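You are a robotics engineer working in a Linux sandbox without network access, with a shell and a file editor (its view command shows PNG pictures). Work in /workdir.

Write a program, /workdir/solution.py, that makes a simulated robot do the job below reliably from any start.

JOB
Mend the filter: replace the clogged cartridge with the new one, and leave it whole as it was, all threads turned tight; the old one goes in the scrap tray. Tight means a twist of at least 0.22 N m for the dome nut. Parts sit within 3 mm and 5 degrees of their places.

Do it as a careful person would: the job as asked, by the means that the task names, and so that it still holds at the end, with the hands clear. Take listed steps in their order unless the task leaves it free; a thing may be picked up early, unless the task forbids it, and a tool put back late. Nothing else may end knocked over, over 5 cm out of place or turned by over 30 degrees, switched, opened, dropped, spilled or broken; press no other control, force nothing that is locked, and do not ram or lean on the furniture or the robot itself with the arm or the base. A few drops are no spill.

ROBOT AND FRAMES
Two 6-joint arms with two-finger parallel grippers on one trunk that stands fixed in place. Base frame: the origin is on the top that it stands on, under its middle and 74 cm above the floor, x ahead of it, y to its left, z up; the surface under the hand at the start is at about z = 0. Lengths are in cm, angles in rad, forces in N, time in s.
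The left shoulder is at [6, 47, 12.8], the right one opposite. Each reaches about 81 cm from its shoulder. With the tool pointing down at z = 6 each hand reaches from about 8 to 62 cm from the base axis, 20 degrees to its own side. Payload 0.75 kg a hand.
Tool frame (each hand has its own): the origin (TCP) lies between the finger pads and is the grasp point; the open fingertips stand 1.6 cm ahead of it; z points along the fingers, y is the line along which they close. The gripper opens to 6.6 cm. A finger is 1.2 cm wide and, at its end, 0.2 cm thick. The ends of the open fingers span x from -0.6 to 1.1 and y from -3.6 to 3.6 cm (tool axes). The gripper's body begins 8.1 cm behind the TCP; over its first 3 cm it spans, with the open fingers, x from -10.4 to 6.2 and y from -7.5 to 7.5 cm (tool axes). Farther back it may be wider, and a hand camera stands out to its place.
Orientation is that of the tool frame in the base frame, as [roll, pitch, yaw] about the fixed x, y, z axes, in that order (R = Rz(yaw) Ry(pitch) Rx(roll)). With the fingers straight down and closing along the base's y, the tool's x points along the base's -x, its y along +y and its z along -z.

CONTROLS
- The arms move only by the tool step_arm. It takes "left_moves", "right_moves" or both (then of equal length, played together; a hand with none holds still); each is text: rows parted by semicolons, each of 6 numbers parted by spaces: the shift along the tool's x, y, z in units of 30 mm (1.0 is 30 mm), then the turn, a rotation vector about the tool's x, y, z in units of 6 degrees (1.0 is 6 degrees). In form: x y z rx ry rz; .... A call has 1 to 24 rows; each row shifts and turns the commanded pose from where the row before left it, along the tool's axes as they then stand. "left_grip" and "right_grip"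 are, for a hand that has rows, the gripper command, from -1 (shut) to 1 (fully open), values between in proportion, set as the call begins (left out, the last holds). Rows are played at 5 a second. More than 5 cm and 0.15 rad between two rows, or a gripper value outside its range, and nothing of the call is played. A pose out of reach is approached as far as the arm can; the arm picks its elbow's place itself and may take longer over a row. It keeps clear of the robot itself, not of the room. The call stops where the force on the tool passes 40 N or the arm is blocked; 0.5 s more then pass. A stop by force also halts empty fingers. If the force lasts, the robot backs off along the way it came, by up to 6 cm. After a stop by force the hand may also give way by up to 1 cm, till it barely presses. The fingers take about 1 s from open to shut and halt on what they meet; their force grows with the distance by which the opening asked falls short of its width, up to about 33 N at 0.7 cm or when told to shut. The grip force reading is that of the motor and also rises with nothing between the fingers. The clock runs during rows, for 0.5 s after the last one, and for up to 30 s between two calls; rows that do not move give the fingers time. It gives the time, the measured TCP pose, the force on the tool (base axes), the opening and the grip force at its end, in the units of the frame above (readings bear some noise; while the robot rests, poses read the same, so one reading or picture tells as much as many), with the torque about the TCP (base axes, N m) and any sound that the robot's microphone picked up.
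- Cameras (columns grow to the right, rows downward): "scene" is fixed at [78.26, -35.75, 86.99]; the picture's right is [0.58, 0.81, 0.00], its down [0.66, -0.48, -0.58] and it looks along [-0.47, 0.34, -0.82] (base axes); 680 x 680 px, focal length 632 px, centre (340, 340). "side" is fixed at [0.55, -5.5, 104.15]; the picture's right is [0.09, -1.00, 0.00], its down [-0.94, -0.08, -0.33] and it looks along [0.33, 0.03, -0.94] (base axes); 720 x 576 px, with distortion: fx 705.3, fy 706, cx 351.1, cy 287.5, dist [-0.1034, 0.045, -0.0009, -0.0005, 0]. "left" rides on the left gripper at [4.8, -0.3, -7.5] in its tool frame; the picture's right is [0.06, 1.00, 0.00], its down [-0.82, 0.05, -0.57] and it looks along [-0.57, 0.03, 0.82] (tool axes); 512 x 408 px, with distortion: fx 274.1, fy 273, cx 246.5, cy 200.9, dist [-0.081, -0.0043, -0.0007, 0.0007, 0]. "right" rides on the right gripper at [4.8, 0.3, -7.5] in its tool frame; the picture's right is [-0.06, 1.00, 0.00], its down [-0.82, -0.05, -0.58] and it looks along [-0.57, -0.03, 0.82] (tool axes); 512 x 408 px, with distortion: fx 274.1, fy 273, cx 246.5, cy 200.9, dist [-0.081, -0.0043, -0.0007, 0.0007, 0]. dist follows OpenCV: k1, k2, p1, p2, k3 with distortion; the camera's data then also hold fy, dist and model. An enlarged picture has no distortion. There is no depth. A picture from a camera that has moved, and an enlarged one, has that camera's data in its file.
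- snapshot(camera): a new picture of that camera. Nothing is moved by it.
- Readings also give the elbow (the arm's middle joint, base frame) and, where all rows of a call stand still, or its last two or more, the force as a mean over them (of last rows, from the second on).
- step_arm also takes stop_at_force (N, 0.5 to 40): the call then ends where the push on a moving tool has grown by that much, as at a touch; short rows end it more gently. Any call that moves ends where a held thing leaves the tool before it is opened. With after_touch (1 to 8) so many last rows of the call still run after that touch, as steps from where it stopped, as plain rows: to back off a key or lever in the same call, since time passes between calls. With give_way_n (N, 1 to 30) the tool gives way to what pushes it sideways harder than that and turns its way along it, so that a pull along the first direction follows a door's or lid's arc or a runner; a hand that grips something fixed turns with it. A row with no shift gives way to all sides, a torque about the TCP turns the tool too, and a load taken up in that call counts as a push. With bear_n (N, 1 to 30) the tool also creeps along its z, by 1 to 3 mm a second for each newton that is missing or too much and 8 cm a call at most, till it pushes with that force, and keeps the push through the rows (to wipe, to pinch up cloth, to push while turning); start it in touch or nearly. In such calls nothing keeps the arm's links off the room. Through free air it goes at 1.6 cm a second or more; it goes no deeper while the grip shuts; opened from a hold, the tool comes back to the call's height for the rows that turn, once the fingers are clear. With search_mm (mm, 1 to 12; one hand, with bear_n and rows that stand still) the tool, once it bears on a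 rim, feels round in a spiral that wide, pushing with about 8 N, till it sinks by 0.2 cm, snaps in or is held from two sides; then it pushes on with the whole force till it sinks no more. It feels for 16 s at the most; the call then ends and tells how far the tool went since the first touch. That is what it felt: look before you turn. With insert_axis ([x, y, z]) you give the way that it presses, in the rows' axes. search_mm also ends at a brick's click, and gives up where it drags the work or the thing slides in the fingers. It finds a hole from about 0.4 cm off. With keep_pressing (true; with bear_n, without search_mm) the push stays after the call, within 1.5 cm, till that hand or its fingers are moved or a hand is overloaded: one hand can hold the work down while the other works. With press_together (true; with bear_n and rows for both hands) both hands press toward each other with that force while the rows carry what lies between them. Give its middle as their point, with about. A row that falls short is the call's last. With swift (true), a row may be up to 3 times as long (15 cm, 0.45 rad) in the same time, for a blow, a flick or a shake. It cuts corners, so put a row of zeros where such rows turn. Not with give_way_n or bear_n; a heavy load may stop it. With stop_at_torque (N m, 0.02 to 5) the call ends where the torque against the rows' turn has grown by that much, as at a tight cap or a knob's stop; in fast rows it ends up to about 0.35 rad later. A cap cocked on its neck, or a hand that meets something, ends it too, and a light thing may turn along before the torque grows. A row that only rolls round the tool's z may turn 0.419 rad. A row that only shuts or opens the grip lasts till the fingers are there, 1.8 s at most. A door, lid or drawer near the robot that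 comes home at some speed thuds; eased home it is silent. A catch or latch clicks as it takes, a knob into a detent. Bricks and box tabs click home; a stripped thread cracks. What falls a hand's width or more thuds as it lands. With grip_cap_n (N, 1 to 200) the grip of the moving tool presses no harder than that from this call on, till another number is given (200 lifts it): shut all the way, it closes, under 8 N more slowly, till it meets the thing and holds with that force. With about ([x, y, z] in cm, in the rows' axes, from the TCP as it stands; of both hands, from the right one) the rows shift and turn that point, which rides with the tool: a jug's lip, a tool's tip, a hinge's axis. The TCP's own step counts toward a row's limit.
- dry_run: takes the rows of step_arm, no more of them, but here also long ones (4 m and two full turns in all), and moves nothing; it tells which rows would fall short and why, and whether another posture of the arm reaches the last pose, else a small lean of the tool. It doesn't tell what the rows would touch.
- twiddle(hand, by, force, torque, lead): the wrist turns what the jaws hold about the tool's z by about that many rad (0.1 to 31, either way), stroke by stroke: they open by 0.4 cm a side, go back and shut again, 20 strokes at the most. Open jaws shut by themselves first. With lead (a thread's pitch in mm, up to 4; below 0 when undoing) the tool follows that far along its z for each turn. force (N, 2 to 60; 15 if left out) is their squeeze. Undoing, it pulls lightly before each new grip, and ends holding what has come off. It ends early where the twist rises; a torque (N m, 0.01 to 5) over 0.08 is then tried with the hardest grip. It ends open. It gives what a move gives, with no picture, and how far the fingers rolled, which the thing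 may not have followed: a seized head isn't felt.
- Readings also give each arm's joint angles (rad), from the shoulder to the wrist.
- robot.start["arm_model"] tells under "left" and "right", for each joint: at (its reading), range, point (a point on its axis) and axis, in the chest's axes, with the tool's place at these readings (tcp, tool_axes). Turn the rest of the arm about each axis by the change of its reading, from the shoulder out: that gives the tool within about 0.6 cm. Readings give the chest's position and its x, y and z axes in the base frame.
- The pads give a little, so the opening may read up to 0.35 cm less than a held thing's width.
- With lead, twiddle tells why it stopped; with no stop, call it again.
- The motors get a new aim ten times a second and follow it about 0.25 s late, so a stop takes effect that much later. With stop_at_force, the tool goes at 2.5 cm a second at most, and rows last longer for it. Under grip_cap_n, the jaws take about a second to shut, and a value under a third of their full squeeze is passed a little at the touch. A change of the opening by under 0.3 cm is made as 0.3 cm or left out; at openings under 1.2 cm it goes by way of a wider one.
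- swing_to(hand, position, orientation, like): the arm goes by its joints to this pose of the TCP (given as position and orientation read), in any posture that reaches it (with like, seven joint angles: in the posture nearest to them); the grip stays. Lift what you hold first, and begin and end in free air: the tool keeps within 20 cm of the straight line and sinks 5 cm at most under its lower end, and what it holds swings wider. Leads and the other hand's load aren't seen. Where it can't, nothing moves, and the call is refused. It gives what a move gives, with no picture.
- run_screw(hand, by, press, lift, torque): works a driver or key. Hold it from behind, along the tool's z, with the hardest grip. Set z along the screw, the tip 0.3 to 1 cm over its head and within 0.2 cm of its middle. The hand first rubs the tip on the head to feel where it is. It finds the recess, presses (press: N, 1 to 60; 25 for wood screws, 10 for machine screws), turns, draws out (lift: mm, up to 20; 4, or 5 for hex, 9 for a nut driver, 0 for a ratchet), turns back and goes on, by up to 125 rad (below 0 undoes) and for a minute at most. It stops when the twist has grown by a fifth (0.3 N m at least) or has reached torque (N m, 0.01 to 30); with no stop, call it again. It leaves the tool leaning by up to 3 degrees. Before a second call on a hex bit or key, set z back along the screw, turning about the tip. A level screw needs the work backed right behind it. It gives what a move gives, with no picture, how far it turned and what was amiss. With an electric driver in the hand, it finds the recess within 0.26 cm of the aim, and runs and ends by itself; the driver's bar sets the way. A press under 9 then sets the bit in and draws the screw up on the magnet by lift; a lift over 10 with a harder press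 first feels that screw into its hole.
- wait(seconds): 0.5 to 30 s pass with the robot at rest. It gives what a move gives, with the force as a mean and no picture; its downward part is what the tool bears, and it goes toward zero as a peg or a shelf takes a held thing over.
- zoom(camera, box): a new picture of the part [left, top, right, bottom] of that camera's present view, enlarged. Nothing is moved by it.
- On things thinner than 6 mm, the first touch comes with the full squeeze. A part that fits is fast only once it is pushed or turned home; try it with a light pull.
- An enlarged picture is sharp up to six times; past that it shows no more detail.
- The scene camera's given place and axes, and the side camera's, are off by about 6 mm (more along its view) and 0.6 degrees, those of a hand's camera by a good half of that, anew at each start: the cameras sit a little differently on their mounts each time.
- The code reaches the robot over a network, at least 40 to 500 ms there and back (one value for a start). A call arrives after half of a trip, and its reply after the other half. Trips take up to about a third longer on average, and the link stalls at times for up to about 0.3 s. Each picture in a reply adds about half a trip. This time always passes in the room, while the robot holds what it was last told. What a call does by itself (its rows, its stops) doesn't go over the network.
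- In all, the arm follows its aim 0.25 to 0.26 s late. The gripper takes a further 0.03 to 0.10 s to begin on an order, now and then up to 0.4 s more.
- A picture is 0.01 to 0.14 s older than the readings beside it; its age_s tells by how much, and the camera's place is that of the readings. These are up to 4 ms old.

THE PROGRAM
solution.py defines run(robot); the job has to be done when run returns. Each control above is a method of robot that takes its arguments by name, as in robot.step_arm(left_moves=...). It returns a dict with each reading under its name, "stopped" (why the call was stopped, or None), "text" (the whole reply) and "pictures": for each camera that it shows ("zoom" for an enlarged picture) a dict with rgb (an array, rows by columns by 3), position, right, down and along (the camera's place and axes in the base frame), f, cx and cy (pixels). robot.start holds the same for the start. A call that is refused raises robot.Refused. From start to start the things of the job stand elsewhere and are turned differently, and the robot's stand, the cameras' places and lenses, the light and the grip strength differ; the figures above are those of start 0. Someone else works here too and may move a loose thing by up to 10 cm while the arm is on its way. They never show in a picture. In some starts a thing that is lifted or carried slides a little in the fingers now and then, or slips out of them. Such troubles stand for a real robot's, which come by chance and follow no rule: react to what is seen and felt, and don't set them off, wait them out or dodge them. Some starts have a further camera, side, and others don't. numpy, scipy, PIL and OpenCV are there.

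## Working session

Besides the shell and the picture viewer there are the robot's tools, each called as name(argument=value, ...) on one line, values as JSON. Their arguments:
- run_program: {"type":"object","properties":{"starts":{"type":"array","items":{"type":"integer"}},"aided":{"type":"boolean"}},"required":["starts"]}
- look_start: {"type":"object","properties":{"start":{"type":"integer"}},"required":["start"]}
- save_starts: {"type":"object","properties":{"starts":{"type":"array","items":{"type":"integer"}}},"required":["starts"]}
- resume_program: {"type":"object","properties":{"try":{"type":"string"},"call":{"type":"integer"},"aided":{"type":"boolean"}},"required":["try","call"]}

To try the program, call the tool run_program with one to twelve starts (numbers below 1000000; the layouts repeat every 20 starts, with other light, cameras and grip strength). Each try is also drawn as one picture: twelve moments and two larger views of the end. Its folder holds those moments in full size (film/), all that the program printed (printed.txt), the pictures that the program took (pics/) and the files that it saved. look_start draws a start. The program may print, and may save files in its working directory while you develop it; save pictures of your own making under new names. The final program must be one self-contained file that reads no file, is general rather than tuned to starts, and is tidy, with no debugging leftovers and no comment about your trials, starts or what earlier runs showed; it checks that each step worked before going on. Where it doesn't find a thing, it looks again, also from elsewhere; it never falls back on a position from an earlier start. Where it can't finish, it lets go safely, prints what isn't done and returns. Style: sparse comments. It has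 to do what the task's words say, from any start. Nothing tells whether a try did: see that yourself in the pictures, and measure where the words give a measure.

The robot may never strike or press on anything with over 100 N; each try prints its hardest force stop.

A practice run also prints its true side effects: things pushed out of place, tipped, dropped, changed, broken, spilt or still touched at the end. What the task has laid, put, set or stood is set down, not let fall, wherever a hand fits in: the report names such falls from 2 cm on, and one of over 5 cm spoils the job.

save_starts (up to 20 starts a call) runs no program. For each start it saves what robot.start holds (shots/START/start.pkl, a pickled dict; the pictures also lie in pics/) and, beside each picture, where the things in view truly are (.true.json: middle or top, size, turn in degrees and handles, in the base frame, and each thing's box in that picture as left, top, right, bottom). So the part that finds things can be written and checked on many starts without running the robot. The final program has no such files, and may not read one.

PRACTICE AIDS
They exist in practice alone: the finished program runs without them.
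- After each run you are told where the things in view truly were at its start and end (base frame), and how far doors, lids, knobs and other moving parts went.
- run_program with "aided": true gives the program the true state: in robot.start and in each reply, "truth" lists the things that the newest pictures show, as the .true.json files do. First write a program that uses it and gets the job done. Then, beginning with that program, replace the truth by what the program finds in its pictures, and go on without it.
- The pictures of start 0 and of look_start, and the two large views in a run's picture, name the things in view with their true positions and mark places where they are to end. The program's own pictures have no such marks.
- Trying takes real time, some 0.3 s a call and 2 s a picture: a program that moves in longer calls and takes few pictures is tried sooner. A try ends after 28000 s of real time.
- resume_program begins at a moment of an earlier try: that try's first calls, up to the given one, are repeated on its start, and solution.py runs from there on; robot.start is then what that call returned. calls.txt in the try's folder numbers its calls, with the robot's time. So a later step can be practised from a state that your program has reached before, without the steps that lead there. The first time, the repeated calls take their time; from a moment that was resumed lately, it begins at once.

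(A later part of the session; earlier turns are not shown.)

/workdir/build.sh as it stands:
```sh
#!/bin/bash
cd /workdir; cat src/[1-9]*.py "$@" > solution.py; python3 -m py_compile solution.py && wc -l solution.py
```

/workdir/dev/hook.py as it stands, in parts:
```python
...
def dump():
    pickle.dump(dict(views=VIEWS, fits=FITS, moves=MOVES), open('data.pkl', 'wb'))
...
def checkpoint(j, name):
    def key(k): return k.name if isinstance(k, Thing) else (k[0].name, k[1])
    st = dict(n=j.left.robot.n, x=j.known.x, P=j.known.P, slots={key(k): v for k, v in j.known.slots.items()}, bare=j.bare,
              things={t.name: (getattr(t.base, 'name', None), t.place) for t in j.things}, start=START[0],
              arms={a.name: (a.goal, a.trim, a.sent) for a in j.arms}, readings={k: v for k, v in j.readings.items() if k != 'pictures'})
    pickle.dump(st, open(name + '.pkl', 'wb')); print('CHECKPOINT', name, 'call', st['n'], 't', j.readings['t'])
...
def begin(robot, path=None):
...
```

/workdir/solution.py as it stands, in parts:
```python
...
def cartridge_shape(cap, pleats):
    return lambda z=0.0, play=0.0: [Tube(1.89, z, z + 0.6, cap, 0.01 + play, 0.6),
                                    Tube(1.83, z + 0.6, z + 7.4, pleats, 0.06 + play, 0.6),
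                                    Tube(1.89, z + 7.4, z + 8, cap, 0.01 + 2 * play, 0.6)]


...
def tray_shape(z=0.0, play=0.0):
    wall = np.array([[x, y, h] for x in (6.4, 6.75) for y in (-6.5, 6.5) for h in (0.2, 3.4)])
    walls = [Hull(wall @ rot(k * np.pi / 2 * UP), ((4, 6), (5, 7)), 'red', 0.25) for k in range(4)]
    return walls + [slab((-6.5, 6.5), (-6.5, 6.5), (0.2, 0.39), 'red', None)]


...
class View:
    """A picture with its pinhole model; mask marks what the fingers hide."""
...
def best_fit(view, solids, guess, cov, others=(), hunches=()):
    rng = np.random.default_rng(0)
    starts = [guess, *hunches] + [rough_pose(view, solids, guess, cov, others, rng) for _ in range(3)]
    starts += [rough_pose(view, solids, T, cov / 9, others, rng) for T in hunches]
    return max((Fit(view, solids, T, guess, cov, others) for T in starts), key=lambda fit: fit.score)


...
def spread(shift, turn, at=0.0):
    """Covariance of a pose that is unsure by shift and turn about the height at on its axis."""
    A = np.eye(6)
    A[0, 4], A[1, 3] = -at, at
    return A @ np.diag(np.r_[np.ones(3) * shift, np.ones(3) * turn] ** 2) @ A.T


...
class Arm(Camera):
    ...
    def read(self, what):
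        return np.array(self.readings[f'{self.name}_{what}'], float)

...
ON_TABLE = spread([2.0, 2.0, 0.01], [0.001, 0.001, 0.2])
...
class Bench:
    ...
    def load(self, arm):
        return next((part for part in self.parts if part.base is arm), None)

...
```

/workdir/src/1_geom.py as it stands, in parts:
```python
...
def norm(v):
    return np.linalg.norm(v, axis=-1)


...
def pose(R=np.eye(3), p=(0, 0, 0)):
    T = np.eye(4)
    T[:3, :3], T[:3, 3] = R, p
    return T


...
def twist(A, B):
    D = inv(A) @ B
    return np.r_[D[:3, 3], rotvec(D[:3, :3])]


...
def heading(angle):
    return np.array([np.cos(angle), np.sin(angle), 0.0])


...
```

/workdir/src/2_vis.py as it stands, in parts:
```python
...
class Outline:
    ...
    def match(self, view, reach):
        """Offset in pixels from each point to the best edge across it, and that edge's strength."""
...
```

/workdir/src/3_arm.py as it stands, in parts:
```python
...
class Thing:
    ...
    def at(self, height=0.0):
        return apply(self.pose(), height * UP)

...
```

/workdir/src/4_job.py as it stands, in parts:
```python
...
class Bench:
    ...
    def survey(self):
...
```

View /workdir/runs/044_start212/film.png

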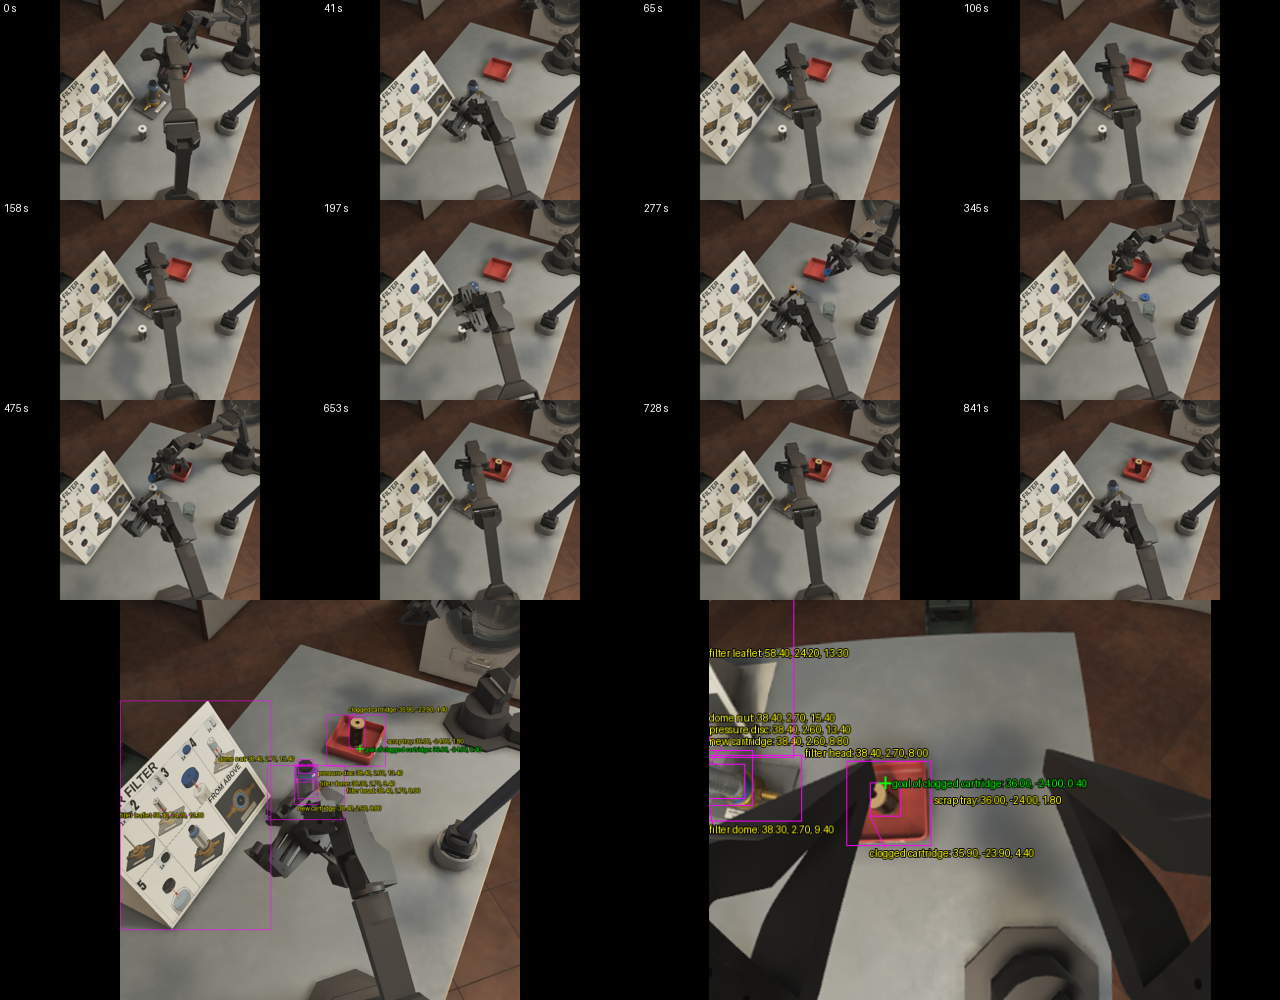

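View /workdir/runs/044_start214/film.png

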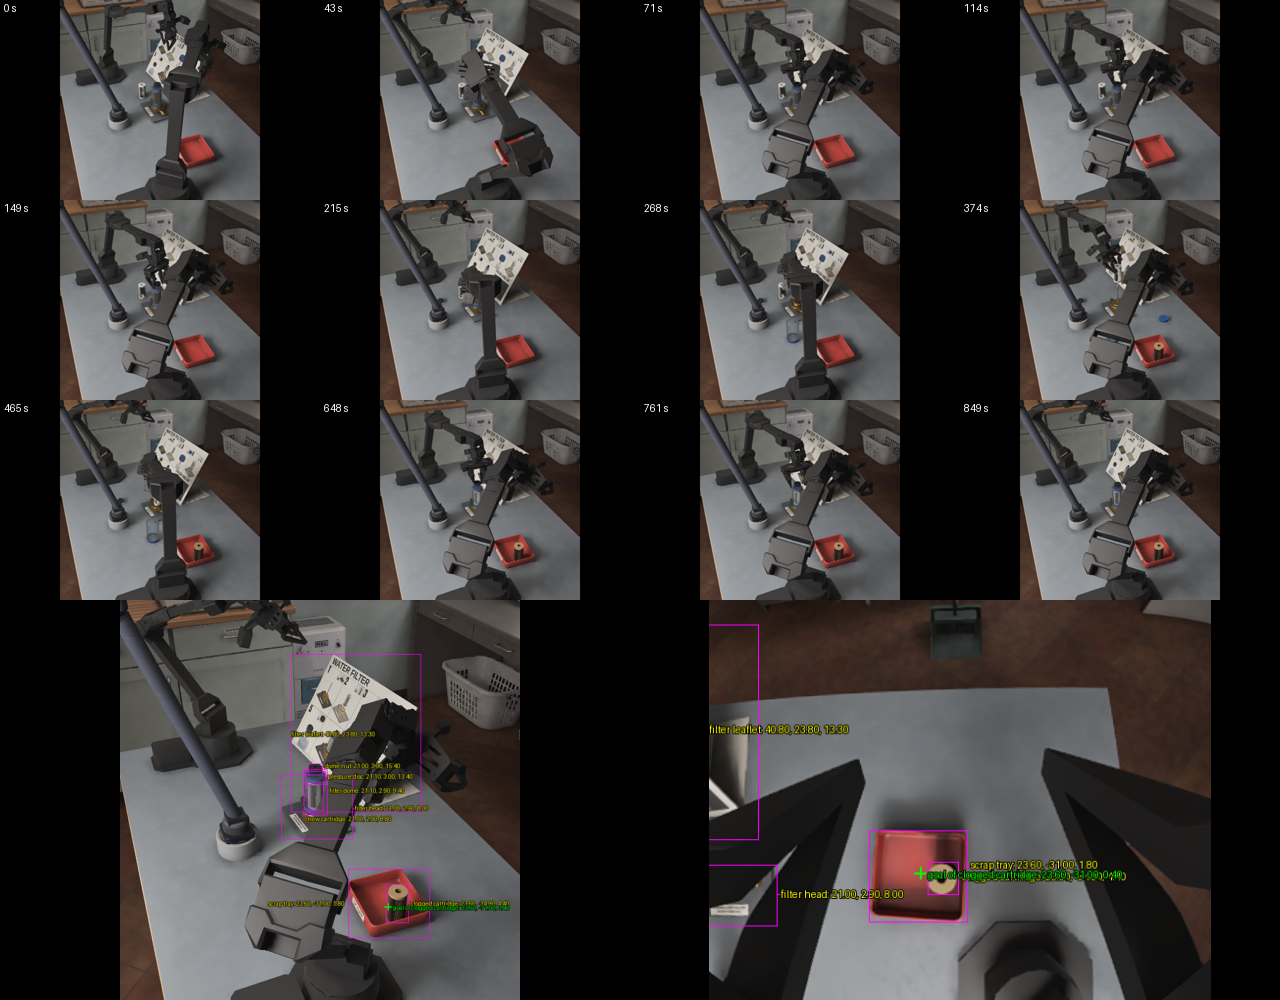

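View /workdir/runs/044_start218/film.png

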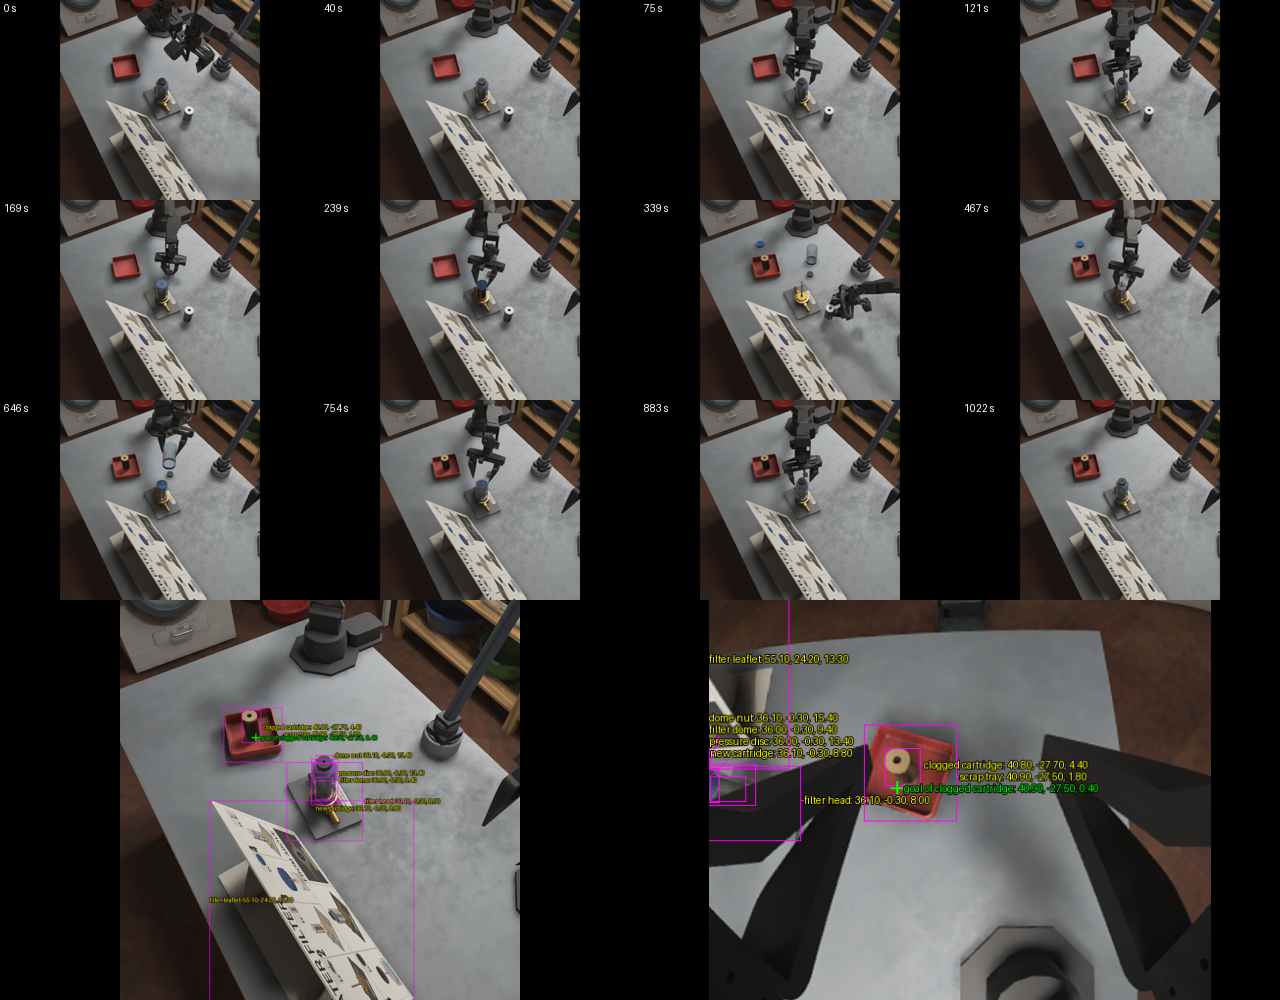

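```bash
cd /workdir; ls runs/044_start214/pics | grep png | tr '\n' ' ' | cut -c1-1500; echo; tail -8 runs/044_start210/calls.txt; cat mont.py
```

```text
000_left.png 000_right.png 000_scene.png 000_side.png 009_zoom.png 010_zoom.png 011_zoom.png 012_zoom.png 013_zoom.png 014_zoom.png 016_zoom.png 018_zoom.png 019_zoom.png 023_zoom.png 024_zoom.png 027_zoom.png 029_zoom.png 030_zoom.png 033_zoom.png 035_zoom.png 043_zoom.png 050_zoom.png 057_zoom.png 066_zoom.png 072_zoom.png 079_zoom.png 084_zoom.png 085_zoom.png 089_zoom.png 098_zoom.png 103_zoom.png 110_zoom.png 118_zoom.png 121_zoom.png 125_zoom.png 130_zoom.png 135_zoom.png 142_zoom.png 146_zoom.png 148_zoom.png 150_zoom.png 155_zoom.png 159_zoom.png 166_zoom.png 169_zoom.png 172_zoom.png 174_zoom.png 179_zoom.png 184_zoom.png 187_zoom.png 194_zoom.png 195_zoom.png 200_zoom.png 203_zoom.png 205_zoom.png 209_zoom.png 212_zoom.png 213_zoom.png 217_zoom.png 218_zoom.png 226_zoom.png 227_zoom.png 234_zoom.png 235_zoom.png 246_zoom.png 247_zoom.png 249_zoom.png 254_zoom.png 257_zoom.png 260_zoom.png 265_zoom.png 268_zoom.png 269_zoom.png 273_zoom.png 274_zoom.png 283_zoom.png 284_zoom.png 292_zoom.png 293_zoom.png 295_zoom.png 300_zoom.png 302_zoom.png 306_zoom.png 310_zoom.png 313_zoom.png 314_zoom.png 317_zoom.png 318_zoom.png 325_zoom.png 326_zoom.png 333_zoom.png 334_zoom.png 336_zoom.png 344_zoom.png 346_zoom.png 349_zoom.png 354_zoom.png 358_zoom.png 359_zoom.png 362_zoom.png 363_zoom.png 369_zoom.png 370_zoom.png 385_zoom.png 386_zoom.png 388_zoom.png 394_zoom.png 396_zoom.png 403_zoom.png 408_zoom.png 414_zoom.png 422_zoom.png 427_zoom.png 437_zoom.png 442_zoom.png 449

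444 853.2 s zoom
445 854.4 s zoom
446 857.1 s step_arm
447 858.1 s step_arm
448 863.7 s step_arm
449 869.2 s step_arm
450 872.4 s step_arm
451 873.3 s step_arm
import cv2,sys,numpy as np
def mont(files,out,cols=3,w=640):
    ims=[]
    for f in files:
        im=cv2.imread(f) if isinstance(f,str) else f
        h=int(im.shape[0]*w/im.shape[1]); im=cv2.resize(im,(w,h),interpolation=cv2.INTER_CUBIC if w>im.shape[1] else cv2.INTER_AREA)
        if isinstance(f,str): cv2.putText(im,f.split('/')[-1],(4,16),0,0.5,(0,255,255),1)
        ims.append(im)
    H=max(i.shape[0] for i in ims)
    ims=[np.pad(i,((0,H-i.shape[0]),(0,0),(0,0))) for i in ims]
    while len(ims)%cols: ims.append(np.zeros_like(ims[0]))
    cv2.imwrite(out,np.vstack([np.hstack(ims[i:i+cols]) for i in range(0,len(ims),cols)]))
if __name__=='__main__':
    mont(sys.argv[4:],sys.argv[1],int(sys.argv[2]),int(sys.argv[3]))
```

```bash
cd /workdir && python3 mont.py my/m214.png 4 400 $(for n in 155 159 166 169 172 174 179 184 187 194 195 200; do echo runs/044_start214/pics/${n}_zoom.png; done); ls runs/044_start212/pics/*zoom.png | awk -F/ '{n=substr($4,1,3)+0; if(n>100&&n<350) print}' > /tmp/l; wc -l /tmp/l; python3 mont.py my/m212.png 9 210 $(cat /tmp/l)
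```

```text
59 /tmp/l
```

View /workdir/my/m214.png

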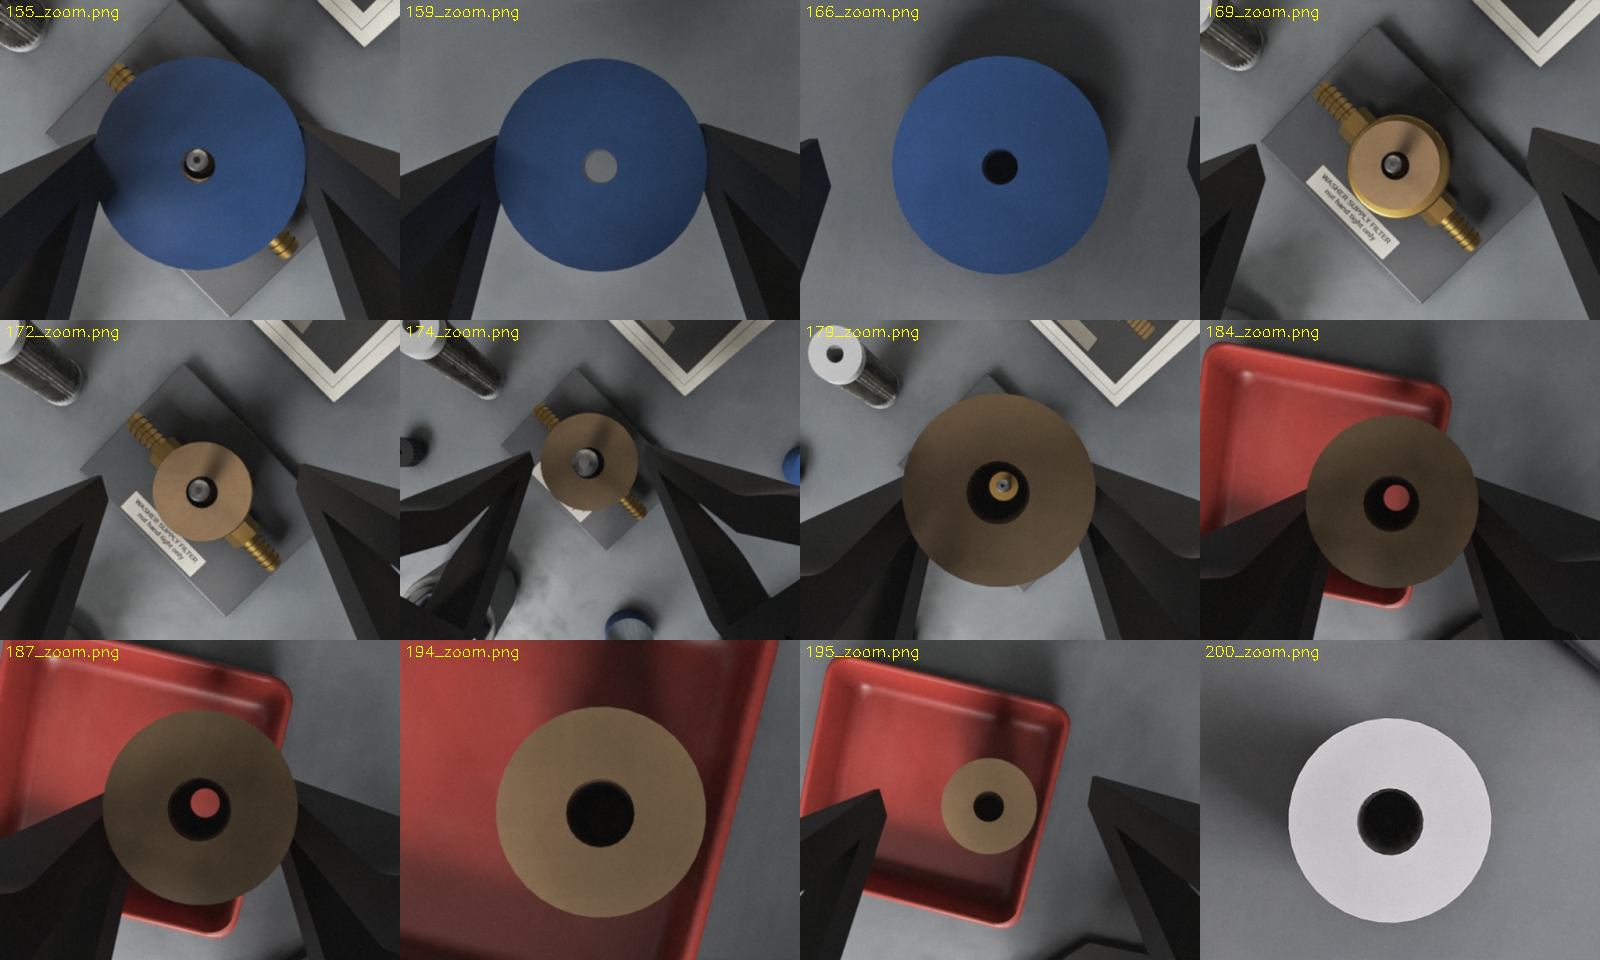

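View /workdir/my/m212.png

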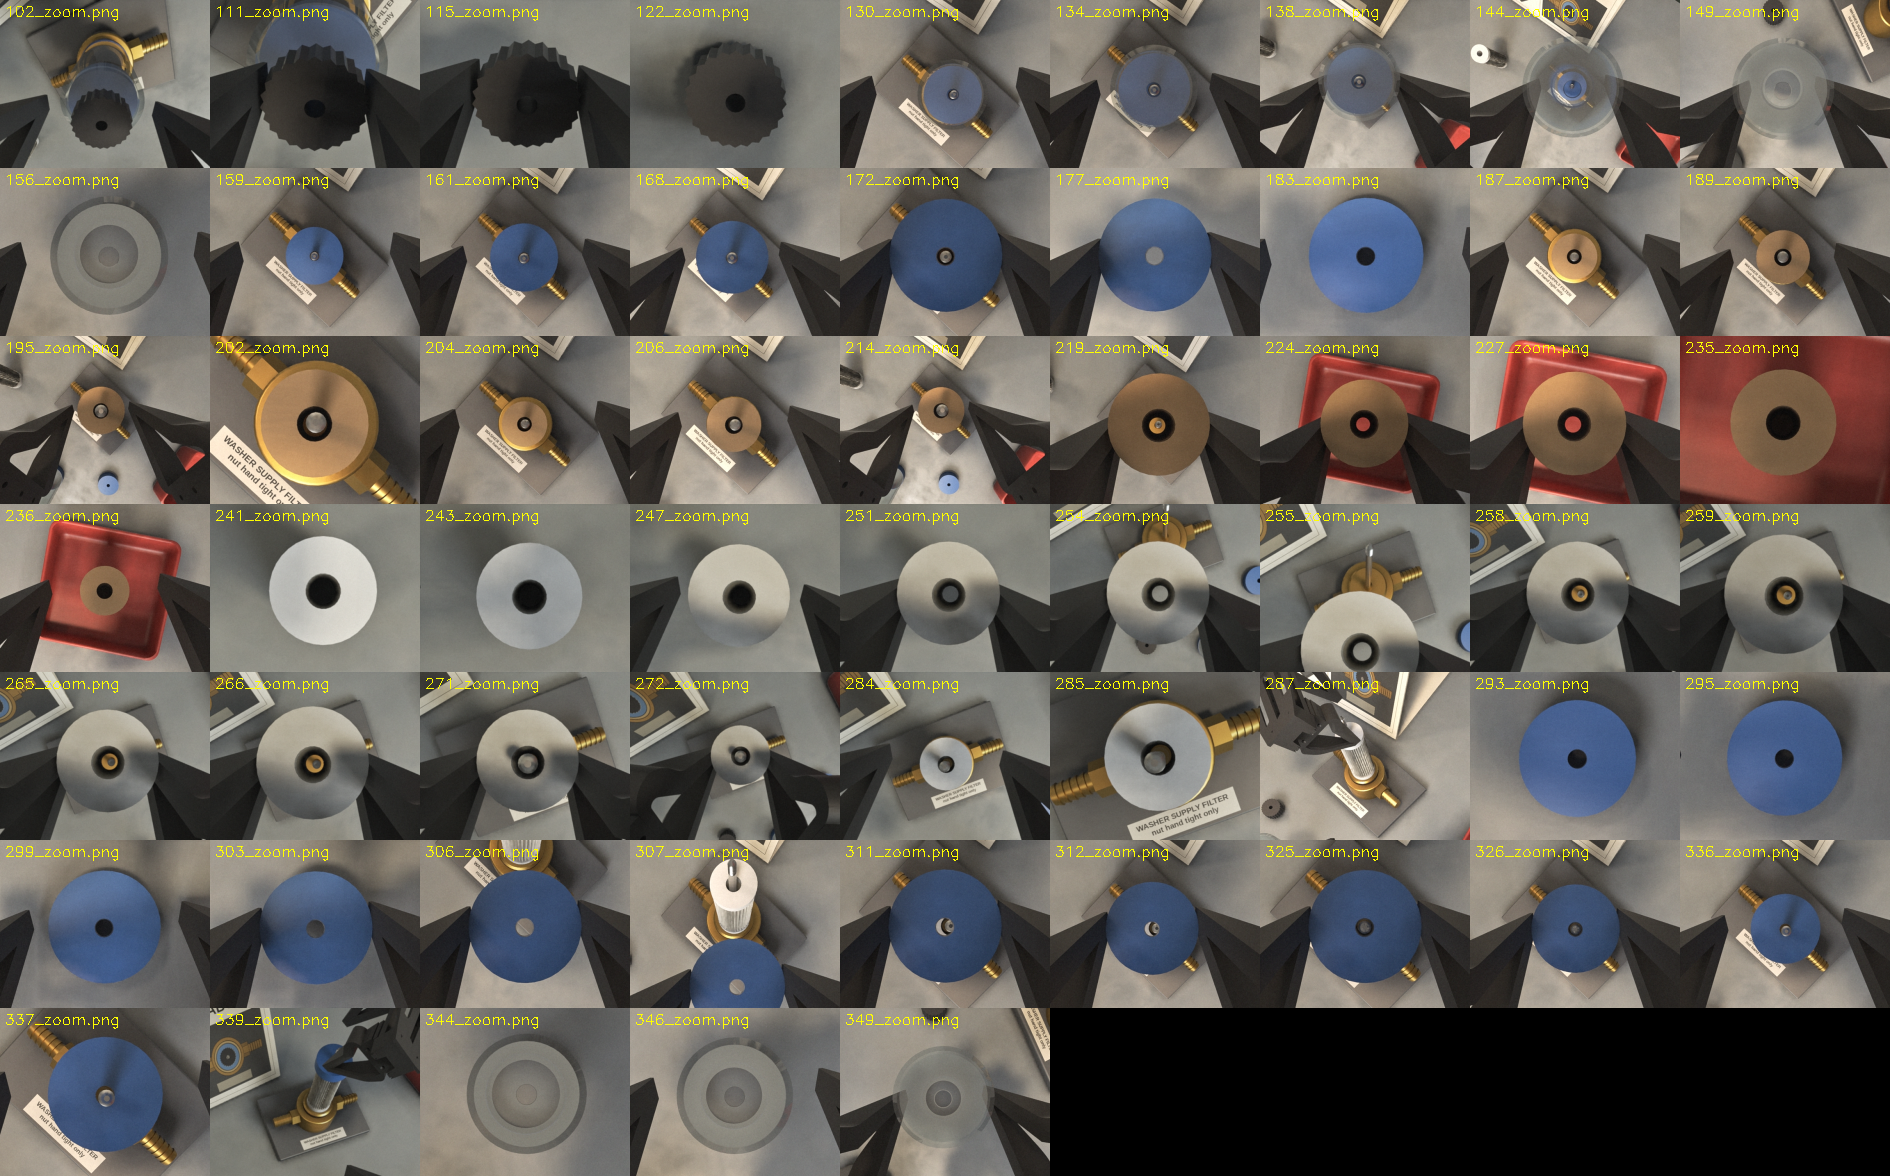

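```bash
cd /workdir && cat > dev/x7.py <<'E'
def run(robot):
    j = begin(robot)
    try:
        j.survey(); checkpoint(j, 'survey')
        print('RESULT', j.head.at(), j.tray.at(), j.new.at())
    except Setback as why:
        print(f'Given up: {why}.')
    finally:
        dump()
E
./build.sh dev/hook.py dev/x7.py
python3 - <<'E'
import re,glob,numpy as np
rows=[]
for p in glob.glob('runs/02[4-8]_*/printed.txt')+glob.glob('runs/039*/printed.txt')+glob.glob('runs/04[02]*/printed.txt'):
    k=0
    for l in open(p):
        m=re.match(r'\s+t(\d+) v\d+ f\d+ (\w+) scrap tray (ok|NO) ([\d.]+)/(\d+) jump \[.*?\] at \[(.*?)\] tilt \S+ true \[(.*?)\]',l)
        if m:
            e=np.array(m[6].split(),float)[:2]-np.array(m[7].split(','),float)[:2]
            rows.append((int(m[1])>100,m[3],float(m[4]),int(m[5]),round(float(np.hypot(*e)),1),m[2],p.split('/')[1],m[1]))
for late in (False,True):
    r=sorted(x for x in rows if x[0]==late)
    print(late,len(r))
    for x in r:
        if x[2]<0.9 or x[4]>1.3: print('  ',x[1:])
E
```

```text
1570 solution.py
False 36
   ('NO', 0.74, 80, 1.8, 'left', '040_start132', '22')
   ('ok', 0.78, 77, 2.7, 'left', '040_start132', '22')
   ('ok', 0.83, 78, 1.8, 'left', '024_start41', '24')
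   ('ok', 0.88, 88, 2.2, 'left', '040_start131', '23')
   ('ok', 0.96, 71, 2.6, 'left', '039_start125', '23')
   ('ok', 0.96, 90, 1.6, 'left', '039_start121', '22')
   ('ok', 0.96, 104, 9.9, 'left', '039_start128', '22')
   ('ok', 0.97, 58, 8.1, 'left', '040_start134', '23')
   ('ok', 0.98, 106, 1.9, 'left', '024_start92', '22')
   ('ok', 0.98, 106, 5.7, 'left', '042_start133', '22')
   ('ok', 0.99, 69, 2.5, 'left', '024_start85', '22')
   ('ok', 0.99, 95, 1.7, 'left', '024_start101', '23')
   ('ok', 0.99, 105, 1.8, 'left', '024_start76', '22')
   ('ok', 0.99, 107, 5.7, 'left', '040_start133', '22')
   ('ok', 1.0, 43, 8.8, 'left', '024_start94', '22')
   ('ok', 1.0, 82, 3.7, 'left', '042_start138', '22')
   ('ok', 1.0, 88, 3.5, 'left', '040_start138', '22')
   ('ok', 1.0, 97, 3.3, 'left', '024_start97', '19')
   ('ok', 1.0, 98, 3.1, 'left', '040_start137', '21')
   ('ok', 1.0, 104, 1.9, 'left', '040_start136', '22')
   ('ok', 1.0, 105, 2.9, 'left', '039_start126', '24')
   ('ok', 1.0, 106, 2.9, 'left', '040_start126', '24')
   ('ok', 1.0, 108, 1.4, 'left', '040_start135', '24')
   ('ok', 1.0, 108, 1.6, 'left', '024_start80', '23')
   ('ok', 1.0, 108, 1.9, 'left', '039_start129', '23')
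   ('ok', 1.0, 108, 2.0, 'left', '024_start78', '23')
   ('ok', 1.0, 108, 2.9, 'left', '042_start126', '24')
   ('ok', 1.0, 108, 4.3, 'left', '040_start130', '21')
   ('ok', 1.0, 108, 4.7, 'left', '024_start90', '20')
   ('ok', 1.0, 108, 5.2, 'left', '039_start120', '23')
True 70
   ('ok', 0.74, 50, 0.8, 'right', '040_start132', '332')
   ('ok', 0.79, 59, 1.0, 'right', '024_start90', '307')
   ('ok', 0.8, 60, 1.1, 'right', '040_start130', '368')
   ('ok', 0.82, 66, 0.2, 'right', '039_start123', '458')
   ('ok', 0.83, 63, 1.8, 'right', '039_start120', '338')
   ('ok', 0.83, 68, 0.3, 'right', '024_start92', '332')
   ('ok', 0.84, 42, 1.1, 'right', '024_start90', '293')
   ('ok', 0.84, 65, 0.2, 'right', '040_start134', '327')
   ('ok', 0.84, 69, 0.2, 'right', '042_start126', '440')
   ('ok', 0.85, 69, 0.2, 'right', '039_start126', '403')
   ('ok', 0.85, 70, 0.4, 'right', '024_start87', '316')
   ('ok', 0.85, 71, 0.2, 'right', '040_start126', '405')
   ('ok', 0.86, 60, 0.4, 'right', '040_start133', '312')
   ('ok', 0.86, 65, 1.1, 'right', '024_start80', '354')
   ('ok', 0.87, 72, 0.5, 'right', '039_start122', '412')
   ('ok', 0.87, 72, 0.6, 'right', '042_start138', '340')
   ('ok', 0.88, 60, 0.3, 'right', '024_start92', '319')
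   ('ok', 0.88, 61, 0.4, 'right', '024_start87', '303')
   ('ok', 0.88, 71, 0.1, 'right', '024_start101', '348')
   ('ok', 0.88, 71, 0.9, 'right', '040_start135', '512')
   ('ok', 0.88, 72, 0.2, 'right', '039_start121', '323')
   ('ok', 0.88, 72, 0.3, 'right', '039_start124', '397')
   ('ok', 0.88, 72, 0.4, 'right', '040_start137', '434')
   ('ok', 0.88, 73, 0.6, 'right', '024_start97', '307')
   ('ok', 0.88, 75, 0.4, 'right', '024_start78', '385')
   ('ok', 0.89, 50, 0.7, 'right', '024_start85', '319')
   ('ok', 0.89, 73, 0.3, 'right', '039_start127', '334')
   ('ok', 0.89, 74, 0.7, 'right', '040_start138', '436')
   ('ok', 0.92, 78, 1.7, 'right', '039_start120', '353')
```

run_program(starts=[214], aided=true)

```text
start 214: the program ran to its end; ended at 49 s after 25 calls; force stops 0; side effects: none; picture: runs/045_start214/film.png
truly, at the start (base frame, cm): filter head middle [20.9, 2.8, 8.0], turned -87.0 degrees; new cartridge middle [17.8, 17.6, 4.0], turned -104.0 degrees; pressure disc middle [20.9, 2.8, 13.4], turned -87.0 degrees; filter dome middle [20.9, 2.8, 9.4], turned -87.0 degrees; dome nut middle [20.9, 2.8, 15.4], turned -87.0 degrees; clogged cartridge middle [20.9, 2.8, 8.8], turned -87.0 degrees; scrap top [23.6, -31.0, 0.4], turned -93.0 degrees; filter leaflet middle [40.8, 23.8, 13.3], turned -84.0 degrees; scrap tray middle [23.6, -31.0, 1.8], turned -93.0 degrees
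truly, at the end (base frame, cm): filter head middle [20.9, 2.8, 8.0], turned -87.0 degrees; new cartridge middle [17.8, 17.6, 4.0], turned -104.0 degrees; pressure disc middle [20.9, 2.8, 13.4], turned -87.0 degrees; filter dome middle [20.9, 2.8, 9.4], turned -87.0 degrees; dome nut middle [20.9, 2.8, 15.4], turned -87.0 degrees; clogged cartridge middle [20.9, 2.8, 8.8], turned -87.0 degrees; scrap top [23.6, -31.0, 0.4], turned -93.0 degrees; filter leaflet middle [40.8, 23.8, 13.3], turned -84.0 degrees; scrap tray middle [23.6, -31.0, 1.8], turned -93.0 degrees
  t22 v2 f1 left filter head NO 0.32/137 jump [-0.  0. -0.] at [29.   23.25  7.95] tilt 0.0 true [20.9, 2.8, 8.0] 0 -87.0 
  t22 v3 f2 left filter head NO 0.37/195 jump [0. 0. 0.] at [34.75  3.5   7.95] tilt 0.0 true [20.9, 2.8, 8.0] 0 -87.0 
  t22 v4 f3 left filter head NO 0.39/201 jump [-0.  0.  0.] at [34.25  6.5   7.95] tilt 0.0 true [20.9, 2.8, 8.0] 0 -87.0 
  t22 v5 f4 left filter head NO 0.37/197 jump [-0.  0. -0.] at [32.25 10.    7.95] tilt 0.0 true [20.9, 2.8, 8.0] 0 -87.0 
  t22 v6 f5 left scrap tray ok 1.00/49 jump [-1.47 -1.85  2.07] at [ 22.76 -39.35   1.75] tilt 0.0 true [23.6, -31.0, 1.8] 0 -93.0 
  t22 v7 f6 left new cartridge ok 0.85/158 jump [ 0.   -0.03  0.53] at [17.39 17.11  4.  ] tilt 0.0 true [17.8, 17.6, 4.0] 0 -104.0 
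  t32 v9 f7 left filter head ok 0.88/438 jump [-0.27 -0.98 -0.03] at [20.8   3.1   7.95] tilt 0.1 true [20.9, 2.8, 8.0] 0 -87.0 
CHECKPOINT survey call 25 t 48.3
RESULT [20.8   3.09 -0.  ] [ 23.78 -35.87  -0.  ] [17.46 17.39  0.  ]
```

```bash
cd /workdir && cat > dev/o18.py <<'E'
import glob, pickle, sys
exec(''.join(open(f).read() for f in sorted(glob.glob('src/[1-9]*.py'))))
np.set_printoptions(precision=1, suppress=True)
rng = np.random.default_rng(1)
tot = {}
for p in sorted(glob.glob('runs/039*/data.pkl') + glob.glob('runs/040*/data.pkl')):
    d = pickle.load(open(p, 'rb'))
    for f in d['fits']:
        if f['name'] != 'scrap tray' or f['state'].get('clogged cartridge', (0,))[0] not in ('left', 'right'): continue
        v = d['views'][f['view']]; view = View(dict(v['pic'], rgb=cv2.imdecode(v['pic']['rgb'], 1))); view.mask = cv2.imdecode(v['mask'], 0)
        others = [(cartridge_shape('tan', 'dirt')(), f['state']['clogged cartridge'][1])]
        out = ''
        for off in (0, 2, 4, 6, 9):
            a = rng.integers(4) * np.pi / 2 + rng.normal() * 0.15
            guess = f['T'] @ pose(p=off * heading(a))
            for name, extra in (('old', 0 * ON_TABLE), ('new', ON_TABLE)):
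                res = 'rej'
                for stray, share in ((0.25, 0.62), (0.9, 0.7)):
                    wander = spread(np.array([1, 1, .05]) * stray, [.002, .002, .1 * stray])
                    fit = best_fit(view, tray_shape(), guess, 2 * (f['cov'] / 2 + extra) + wander, others)
                    if fit.share >= share and fit.count >= 35:
                        res = 'good' if norm(twist(f['T'], fit.T)[:2]) < 1.2 else 'BAD'; break
                tot.setdefault((name, off), []).append(res)
                if name == 'new': out += ' | %d %s %.2f/%d %.1f' % (off, res, fit.share, fit.count, norm(twist(f['T'], fit.T)[:2]))
        print(p[5:17], out)
for k, r in sorted(tot.items()): print(k, {x: r.count(x) for x in ('good', 'rej', 'BAD')})
E
timeout 550 python3 dev/o18.py
cat > dev/x8.py <<'E'
def run(robot):
    r = robot.start
    side = 'left' if r['left_opening'] < 5 else 'right'
    def roll(by):
        r = robot.step_arm(**{side + '_moves': '0 0 0 0 0 %.4f' % (by / np.radians(6))})
        z = Rotation.from_euler('xyz', r[side + '_orientation']).as_matrix()[:, 2]
        return round(float(-np.dot(r[side + '_ft_torque'], z)), 2)
    print(side, r[side + '_opening'])
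    print('undo', [roll(-0.025) for _ in range(30)])
    roll(-0.4), roll(-0.4)
    print('free undo', [roll(-0.025) for _ in range(8)])
    print('free tighten', [roll(0.025) for _ in range(10)])
E
sed -i 's/    print(side, r\[side + ._opening.\])/    robot.step_arm(**{side + "_moves": "0 0 0 0 0 0", side + "_grip": 1}); [roll(0.4) for _ in range(6)]; print(robot.step_arm(**{side + "_moves": "0 0 0 0 0 0", side + "_grip": -1})[side + "_opening"])/' dev/x8.py; cat src/1_geom.py dev/x8.py > solution.py; tail -12 runs/044_start217/calls.txt | head -7
```

```text
039_start120  | 0 good 0.67/70 0.1 | 2 good 0.67/70 0.0 | 4 good 0.67/70 0.1 | 6 good 0.67/70 0.1 | 9 good 0.67/70 0.0
039_start121  | 0 good 0.67/72 0.1 | 2 good 0.67/72 0.1 | 4 good 0.67/72 0.1 | 6 rej 0.60/37 4.7 | 9 good 0.66/71 0.1
039_start122  | 0 good 0.65/70 0.1 | 2 good 0.65/70 0.1 | 4 good 0.66/71 0.1 | 6 good 0.65/70 0.1 | 9 rej 0.44/34 2.9
039_start123  | 0 good 0.68/73 0.1 | 2 good 0.68/73 0.1 | 4 good 0.68/73 0.1 | 6 good 0.68/73 0.1 | 9 rej 0.44/41 1.8
039_start124  | 0 good 0.71/75 0.1 | 2 good 0.70/74 0.1 | 4 good 0.70/74 0.1 | 6 good 0.71/75 0.1 | 9 good 0.70/74 0.1
039_start125  | 0 good 0.70/57 0.6 | 2 good 0.69/56 0.6 | 4 good 0.71/60 0.4 | 6 rej 0.60/54 0.3 | 9 rej 0.56/36 4.3
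039_start126  | 0 good 0.67/72 0.2 | 2 good 0.67/72 0.2 | 4 good 0.68/73 0.2 | 6 rej 0.67/72 0.3 | 9 good 0.67/72 0.2
039_start127  | 0 good 0.63/68 0.4 | 2 good 0.64/69 0.4 | 4 good 0.64/69 0.4 | 6 good 0.68/73 0.8 | 9 good 0.63/68 0.3
039_start128  | 0 good 0.70/72 0.1 | 2 good 0.71/73 0.1 | 4 rej 0.65/31 5.6 | 6 good 0.71/73 0.1 | 9 rej 0.58/19 8.1
039_start129  | 0 good 0.74/78 0.1 | 2 good 0.74/78 0.1 | 4 good 0.74/78 0.1 | 6 good 0.74/78 0.1 | 9 good 0.73/77 0.1
040_start126  | 0 good 0.68/73 0.2 | 2 good 0.68/73 0.2 | 4 good 0.68/73 0.2 | 6 good 0.68/73 0.2 | 9 good 0.67/72 0.2
040_start130  | 0 good 0.68/70 0.1 | 2 rej 0.57/59 0.4 | 4 good 0.68/70 0.1 | 6 rej 0.39/26 5.1 | 9 rej 0.57/59 0.4
040_start131  | 0 good 0.65/68 0.1 | 2 good 0.65/68 0.1 | 4 rej 0.61/64 0.1 | 6 good 0.66/69 0.1 | 9 good 0.66/69 0.1
040_start132  | 0 rej 0.51/55 0.0 | 2 rej 0.50/54 0.0 | 4 rej 0.50/54 0.0 | 6 rej 0.50/54 0.0 | 9 rej 0.50/54 0.0
040_start133  | 0 rej 0.61/62 0.1 | 2 rej 0.61/62 0.1 | 4 rej 0.61/62 0.1 | 6 rej 0.78/18 10.0 | 9 rej 0.61/62 0.1
040_start134  | 0 good 0.66/71 0.1 | 2 good 0.66/71 0.1 | 4 good 0.66/71 0.1 | 6 good 0.66/71 0.1 | 9 good 0.66/71 0.1
040_start135  | 0 good 0.66/71 0.1 | 2 good 0.66/71 0.1 | 4 good 0.65/70 0.1 | 6 good 0.65/70 0.1 | 9 good 0.65/70 0.1
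040_start136  | 0 good 0.70/76 0.0 | 2 good 0.70/76 0.0 | 4 good 0.70/76 0.0 | 6 good 0.70/76 0.0 | 9 good 0.70/76 0.0
040_start137  | 0 good 0.73/77 0.1 | 2 good 0.72/76 0.1 | 4 good 0.72/76 0.1 | 6 rej 0.62/29 6.2 | 9 rej 0.62/29 6.2
040_start138  | 0 good 0.70/76 0.1 | 2 good 0.70/76 0.1 | 4 good 0.70/76 0.1 | 6 good 0.70/76 0.1 | 9 good 0.70/76 0.1
('new', 0) {'good': 18, 'rej': 2, 'BAD': 0}
('new', 2) {'good': 17, 'rej': 3, 'BAD': 0}
('new', 4) {'good': 16, 'rej': 4, 'BAD': 0}
('new', 6) {'good': 13, 'rej': 7, 'BAD': 0}
('new', 9) {'good': 12, 'rej': 8, 'BAD': 0}
('old', 0) {'good': 18, 'rej': 2, 'BAD': 0}
('old', 2) {'good': 17, 'rej': 3, 'BAD': 0}
('old', 4) {'good': 14, 'rej': 6, 'BAD': 0}
('old', 6) {'good': 4, 'rej': 16, 'BAD': 0}
('old', 9) {'good': 0, 'rej': 20, 'BAD': 0}
440 777.9 s step_arm
441 778.6 s step_arm
442 779.5 s step_arm
443 780.3 s step_arm
444 781.1 s step_arm
445 782.7 s step_arm
446 782.8 s zoom
```

resume_program(try="044_start210", call=442)

```text
start 210: the program ran to its end; ended at 907 s after 58 calls; force stops 0; side effects: wf nut is still touched; picture: runs/046_start210/film.png
truly, at the start (base frame, cm): filter head middle [26.9, 12.8, 8.0], turned -86.0 degrees; new cartridge middle [21.7, 27.0, 4.0], turned -101.0 degrees; pressure disc middle [26.9, 12.8, 13.4], turned -86.0 degrees; filter dome middle [26.9, 12.8, 9.4], turned -86.0 degrees; dome nut middle [26.9, 12.8, 15.4], turned -86.0 degrees; clogged cartridge middle [26.9, 12.8, 8.8], turned -86.0 degrees; scrap top [23.3, -21.2, 0.4], turned -88.0 degrees; filter leaflet middle [47.8, 30.2, 13.3], turned -95.0 degrees; scrap tray middle [23.3, -21.2, 1.8], turned -88.0 degrees
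truly, at the end (base frame, cm): filter head middle [26.9, 12.8, 8.0], turned -86.0 degrees; new cartridge middle [26.9, 12.7, 8.8], turned -110.0 degrees; pressure disc middle [26.9, 12.8, 13.4], turned -89.0 degrees; filter dome middle [26.9, 12.8, 9.4], turned -92.0 degrees; dome nut middle [26.9, 12.8, 15.5], turned 98.0 degrees; clogged cartridge middle [23.8, -21.2, 4.4], turned -101.0 degrees; scrap top [23.3, -21.2, 0.4], turned -88.0 degrees; filter leaflet middle [47.8, 30.2, 13.3], turned -95.0 degrees; scrap tray middle [23.3, -21.2, 1.8], turned -88.0 degrees
3.29
undo [-0.19, -0.37, -0.37, -0.39, -0.37, -0.36, -0.35, -0.29, -0.26, -0.22, -0.23, -0.24, -0.23, -0.22, -0.23, -0.19, -0.15, -0.11, -0.09, -0.14, -0.1, -0.05, -0.08, -0.09, -0.05, -0.06, -0.05, -0.08, -0.05, -0.06]
free undo [-0.02, -0.02, -0.05, -0.05, -0.06, -0.08, -0.05, -0.05]
free tighten [0.05, 0.07, 0.03, 0.03, 0.07, 0.03, 0.04, 0.03, 0.06, 0.07]
```

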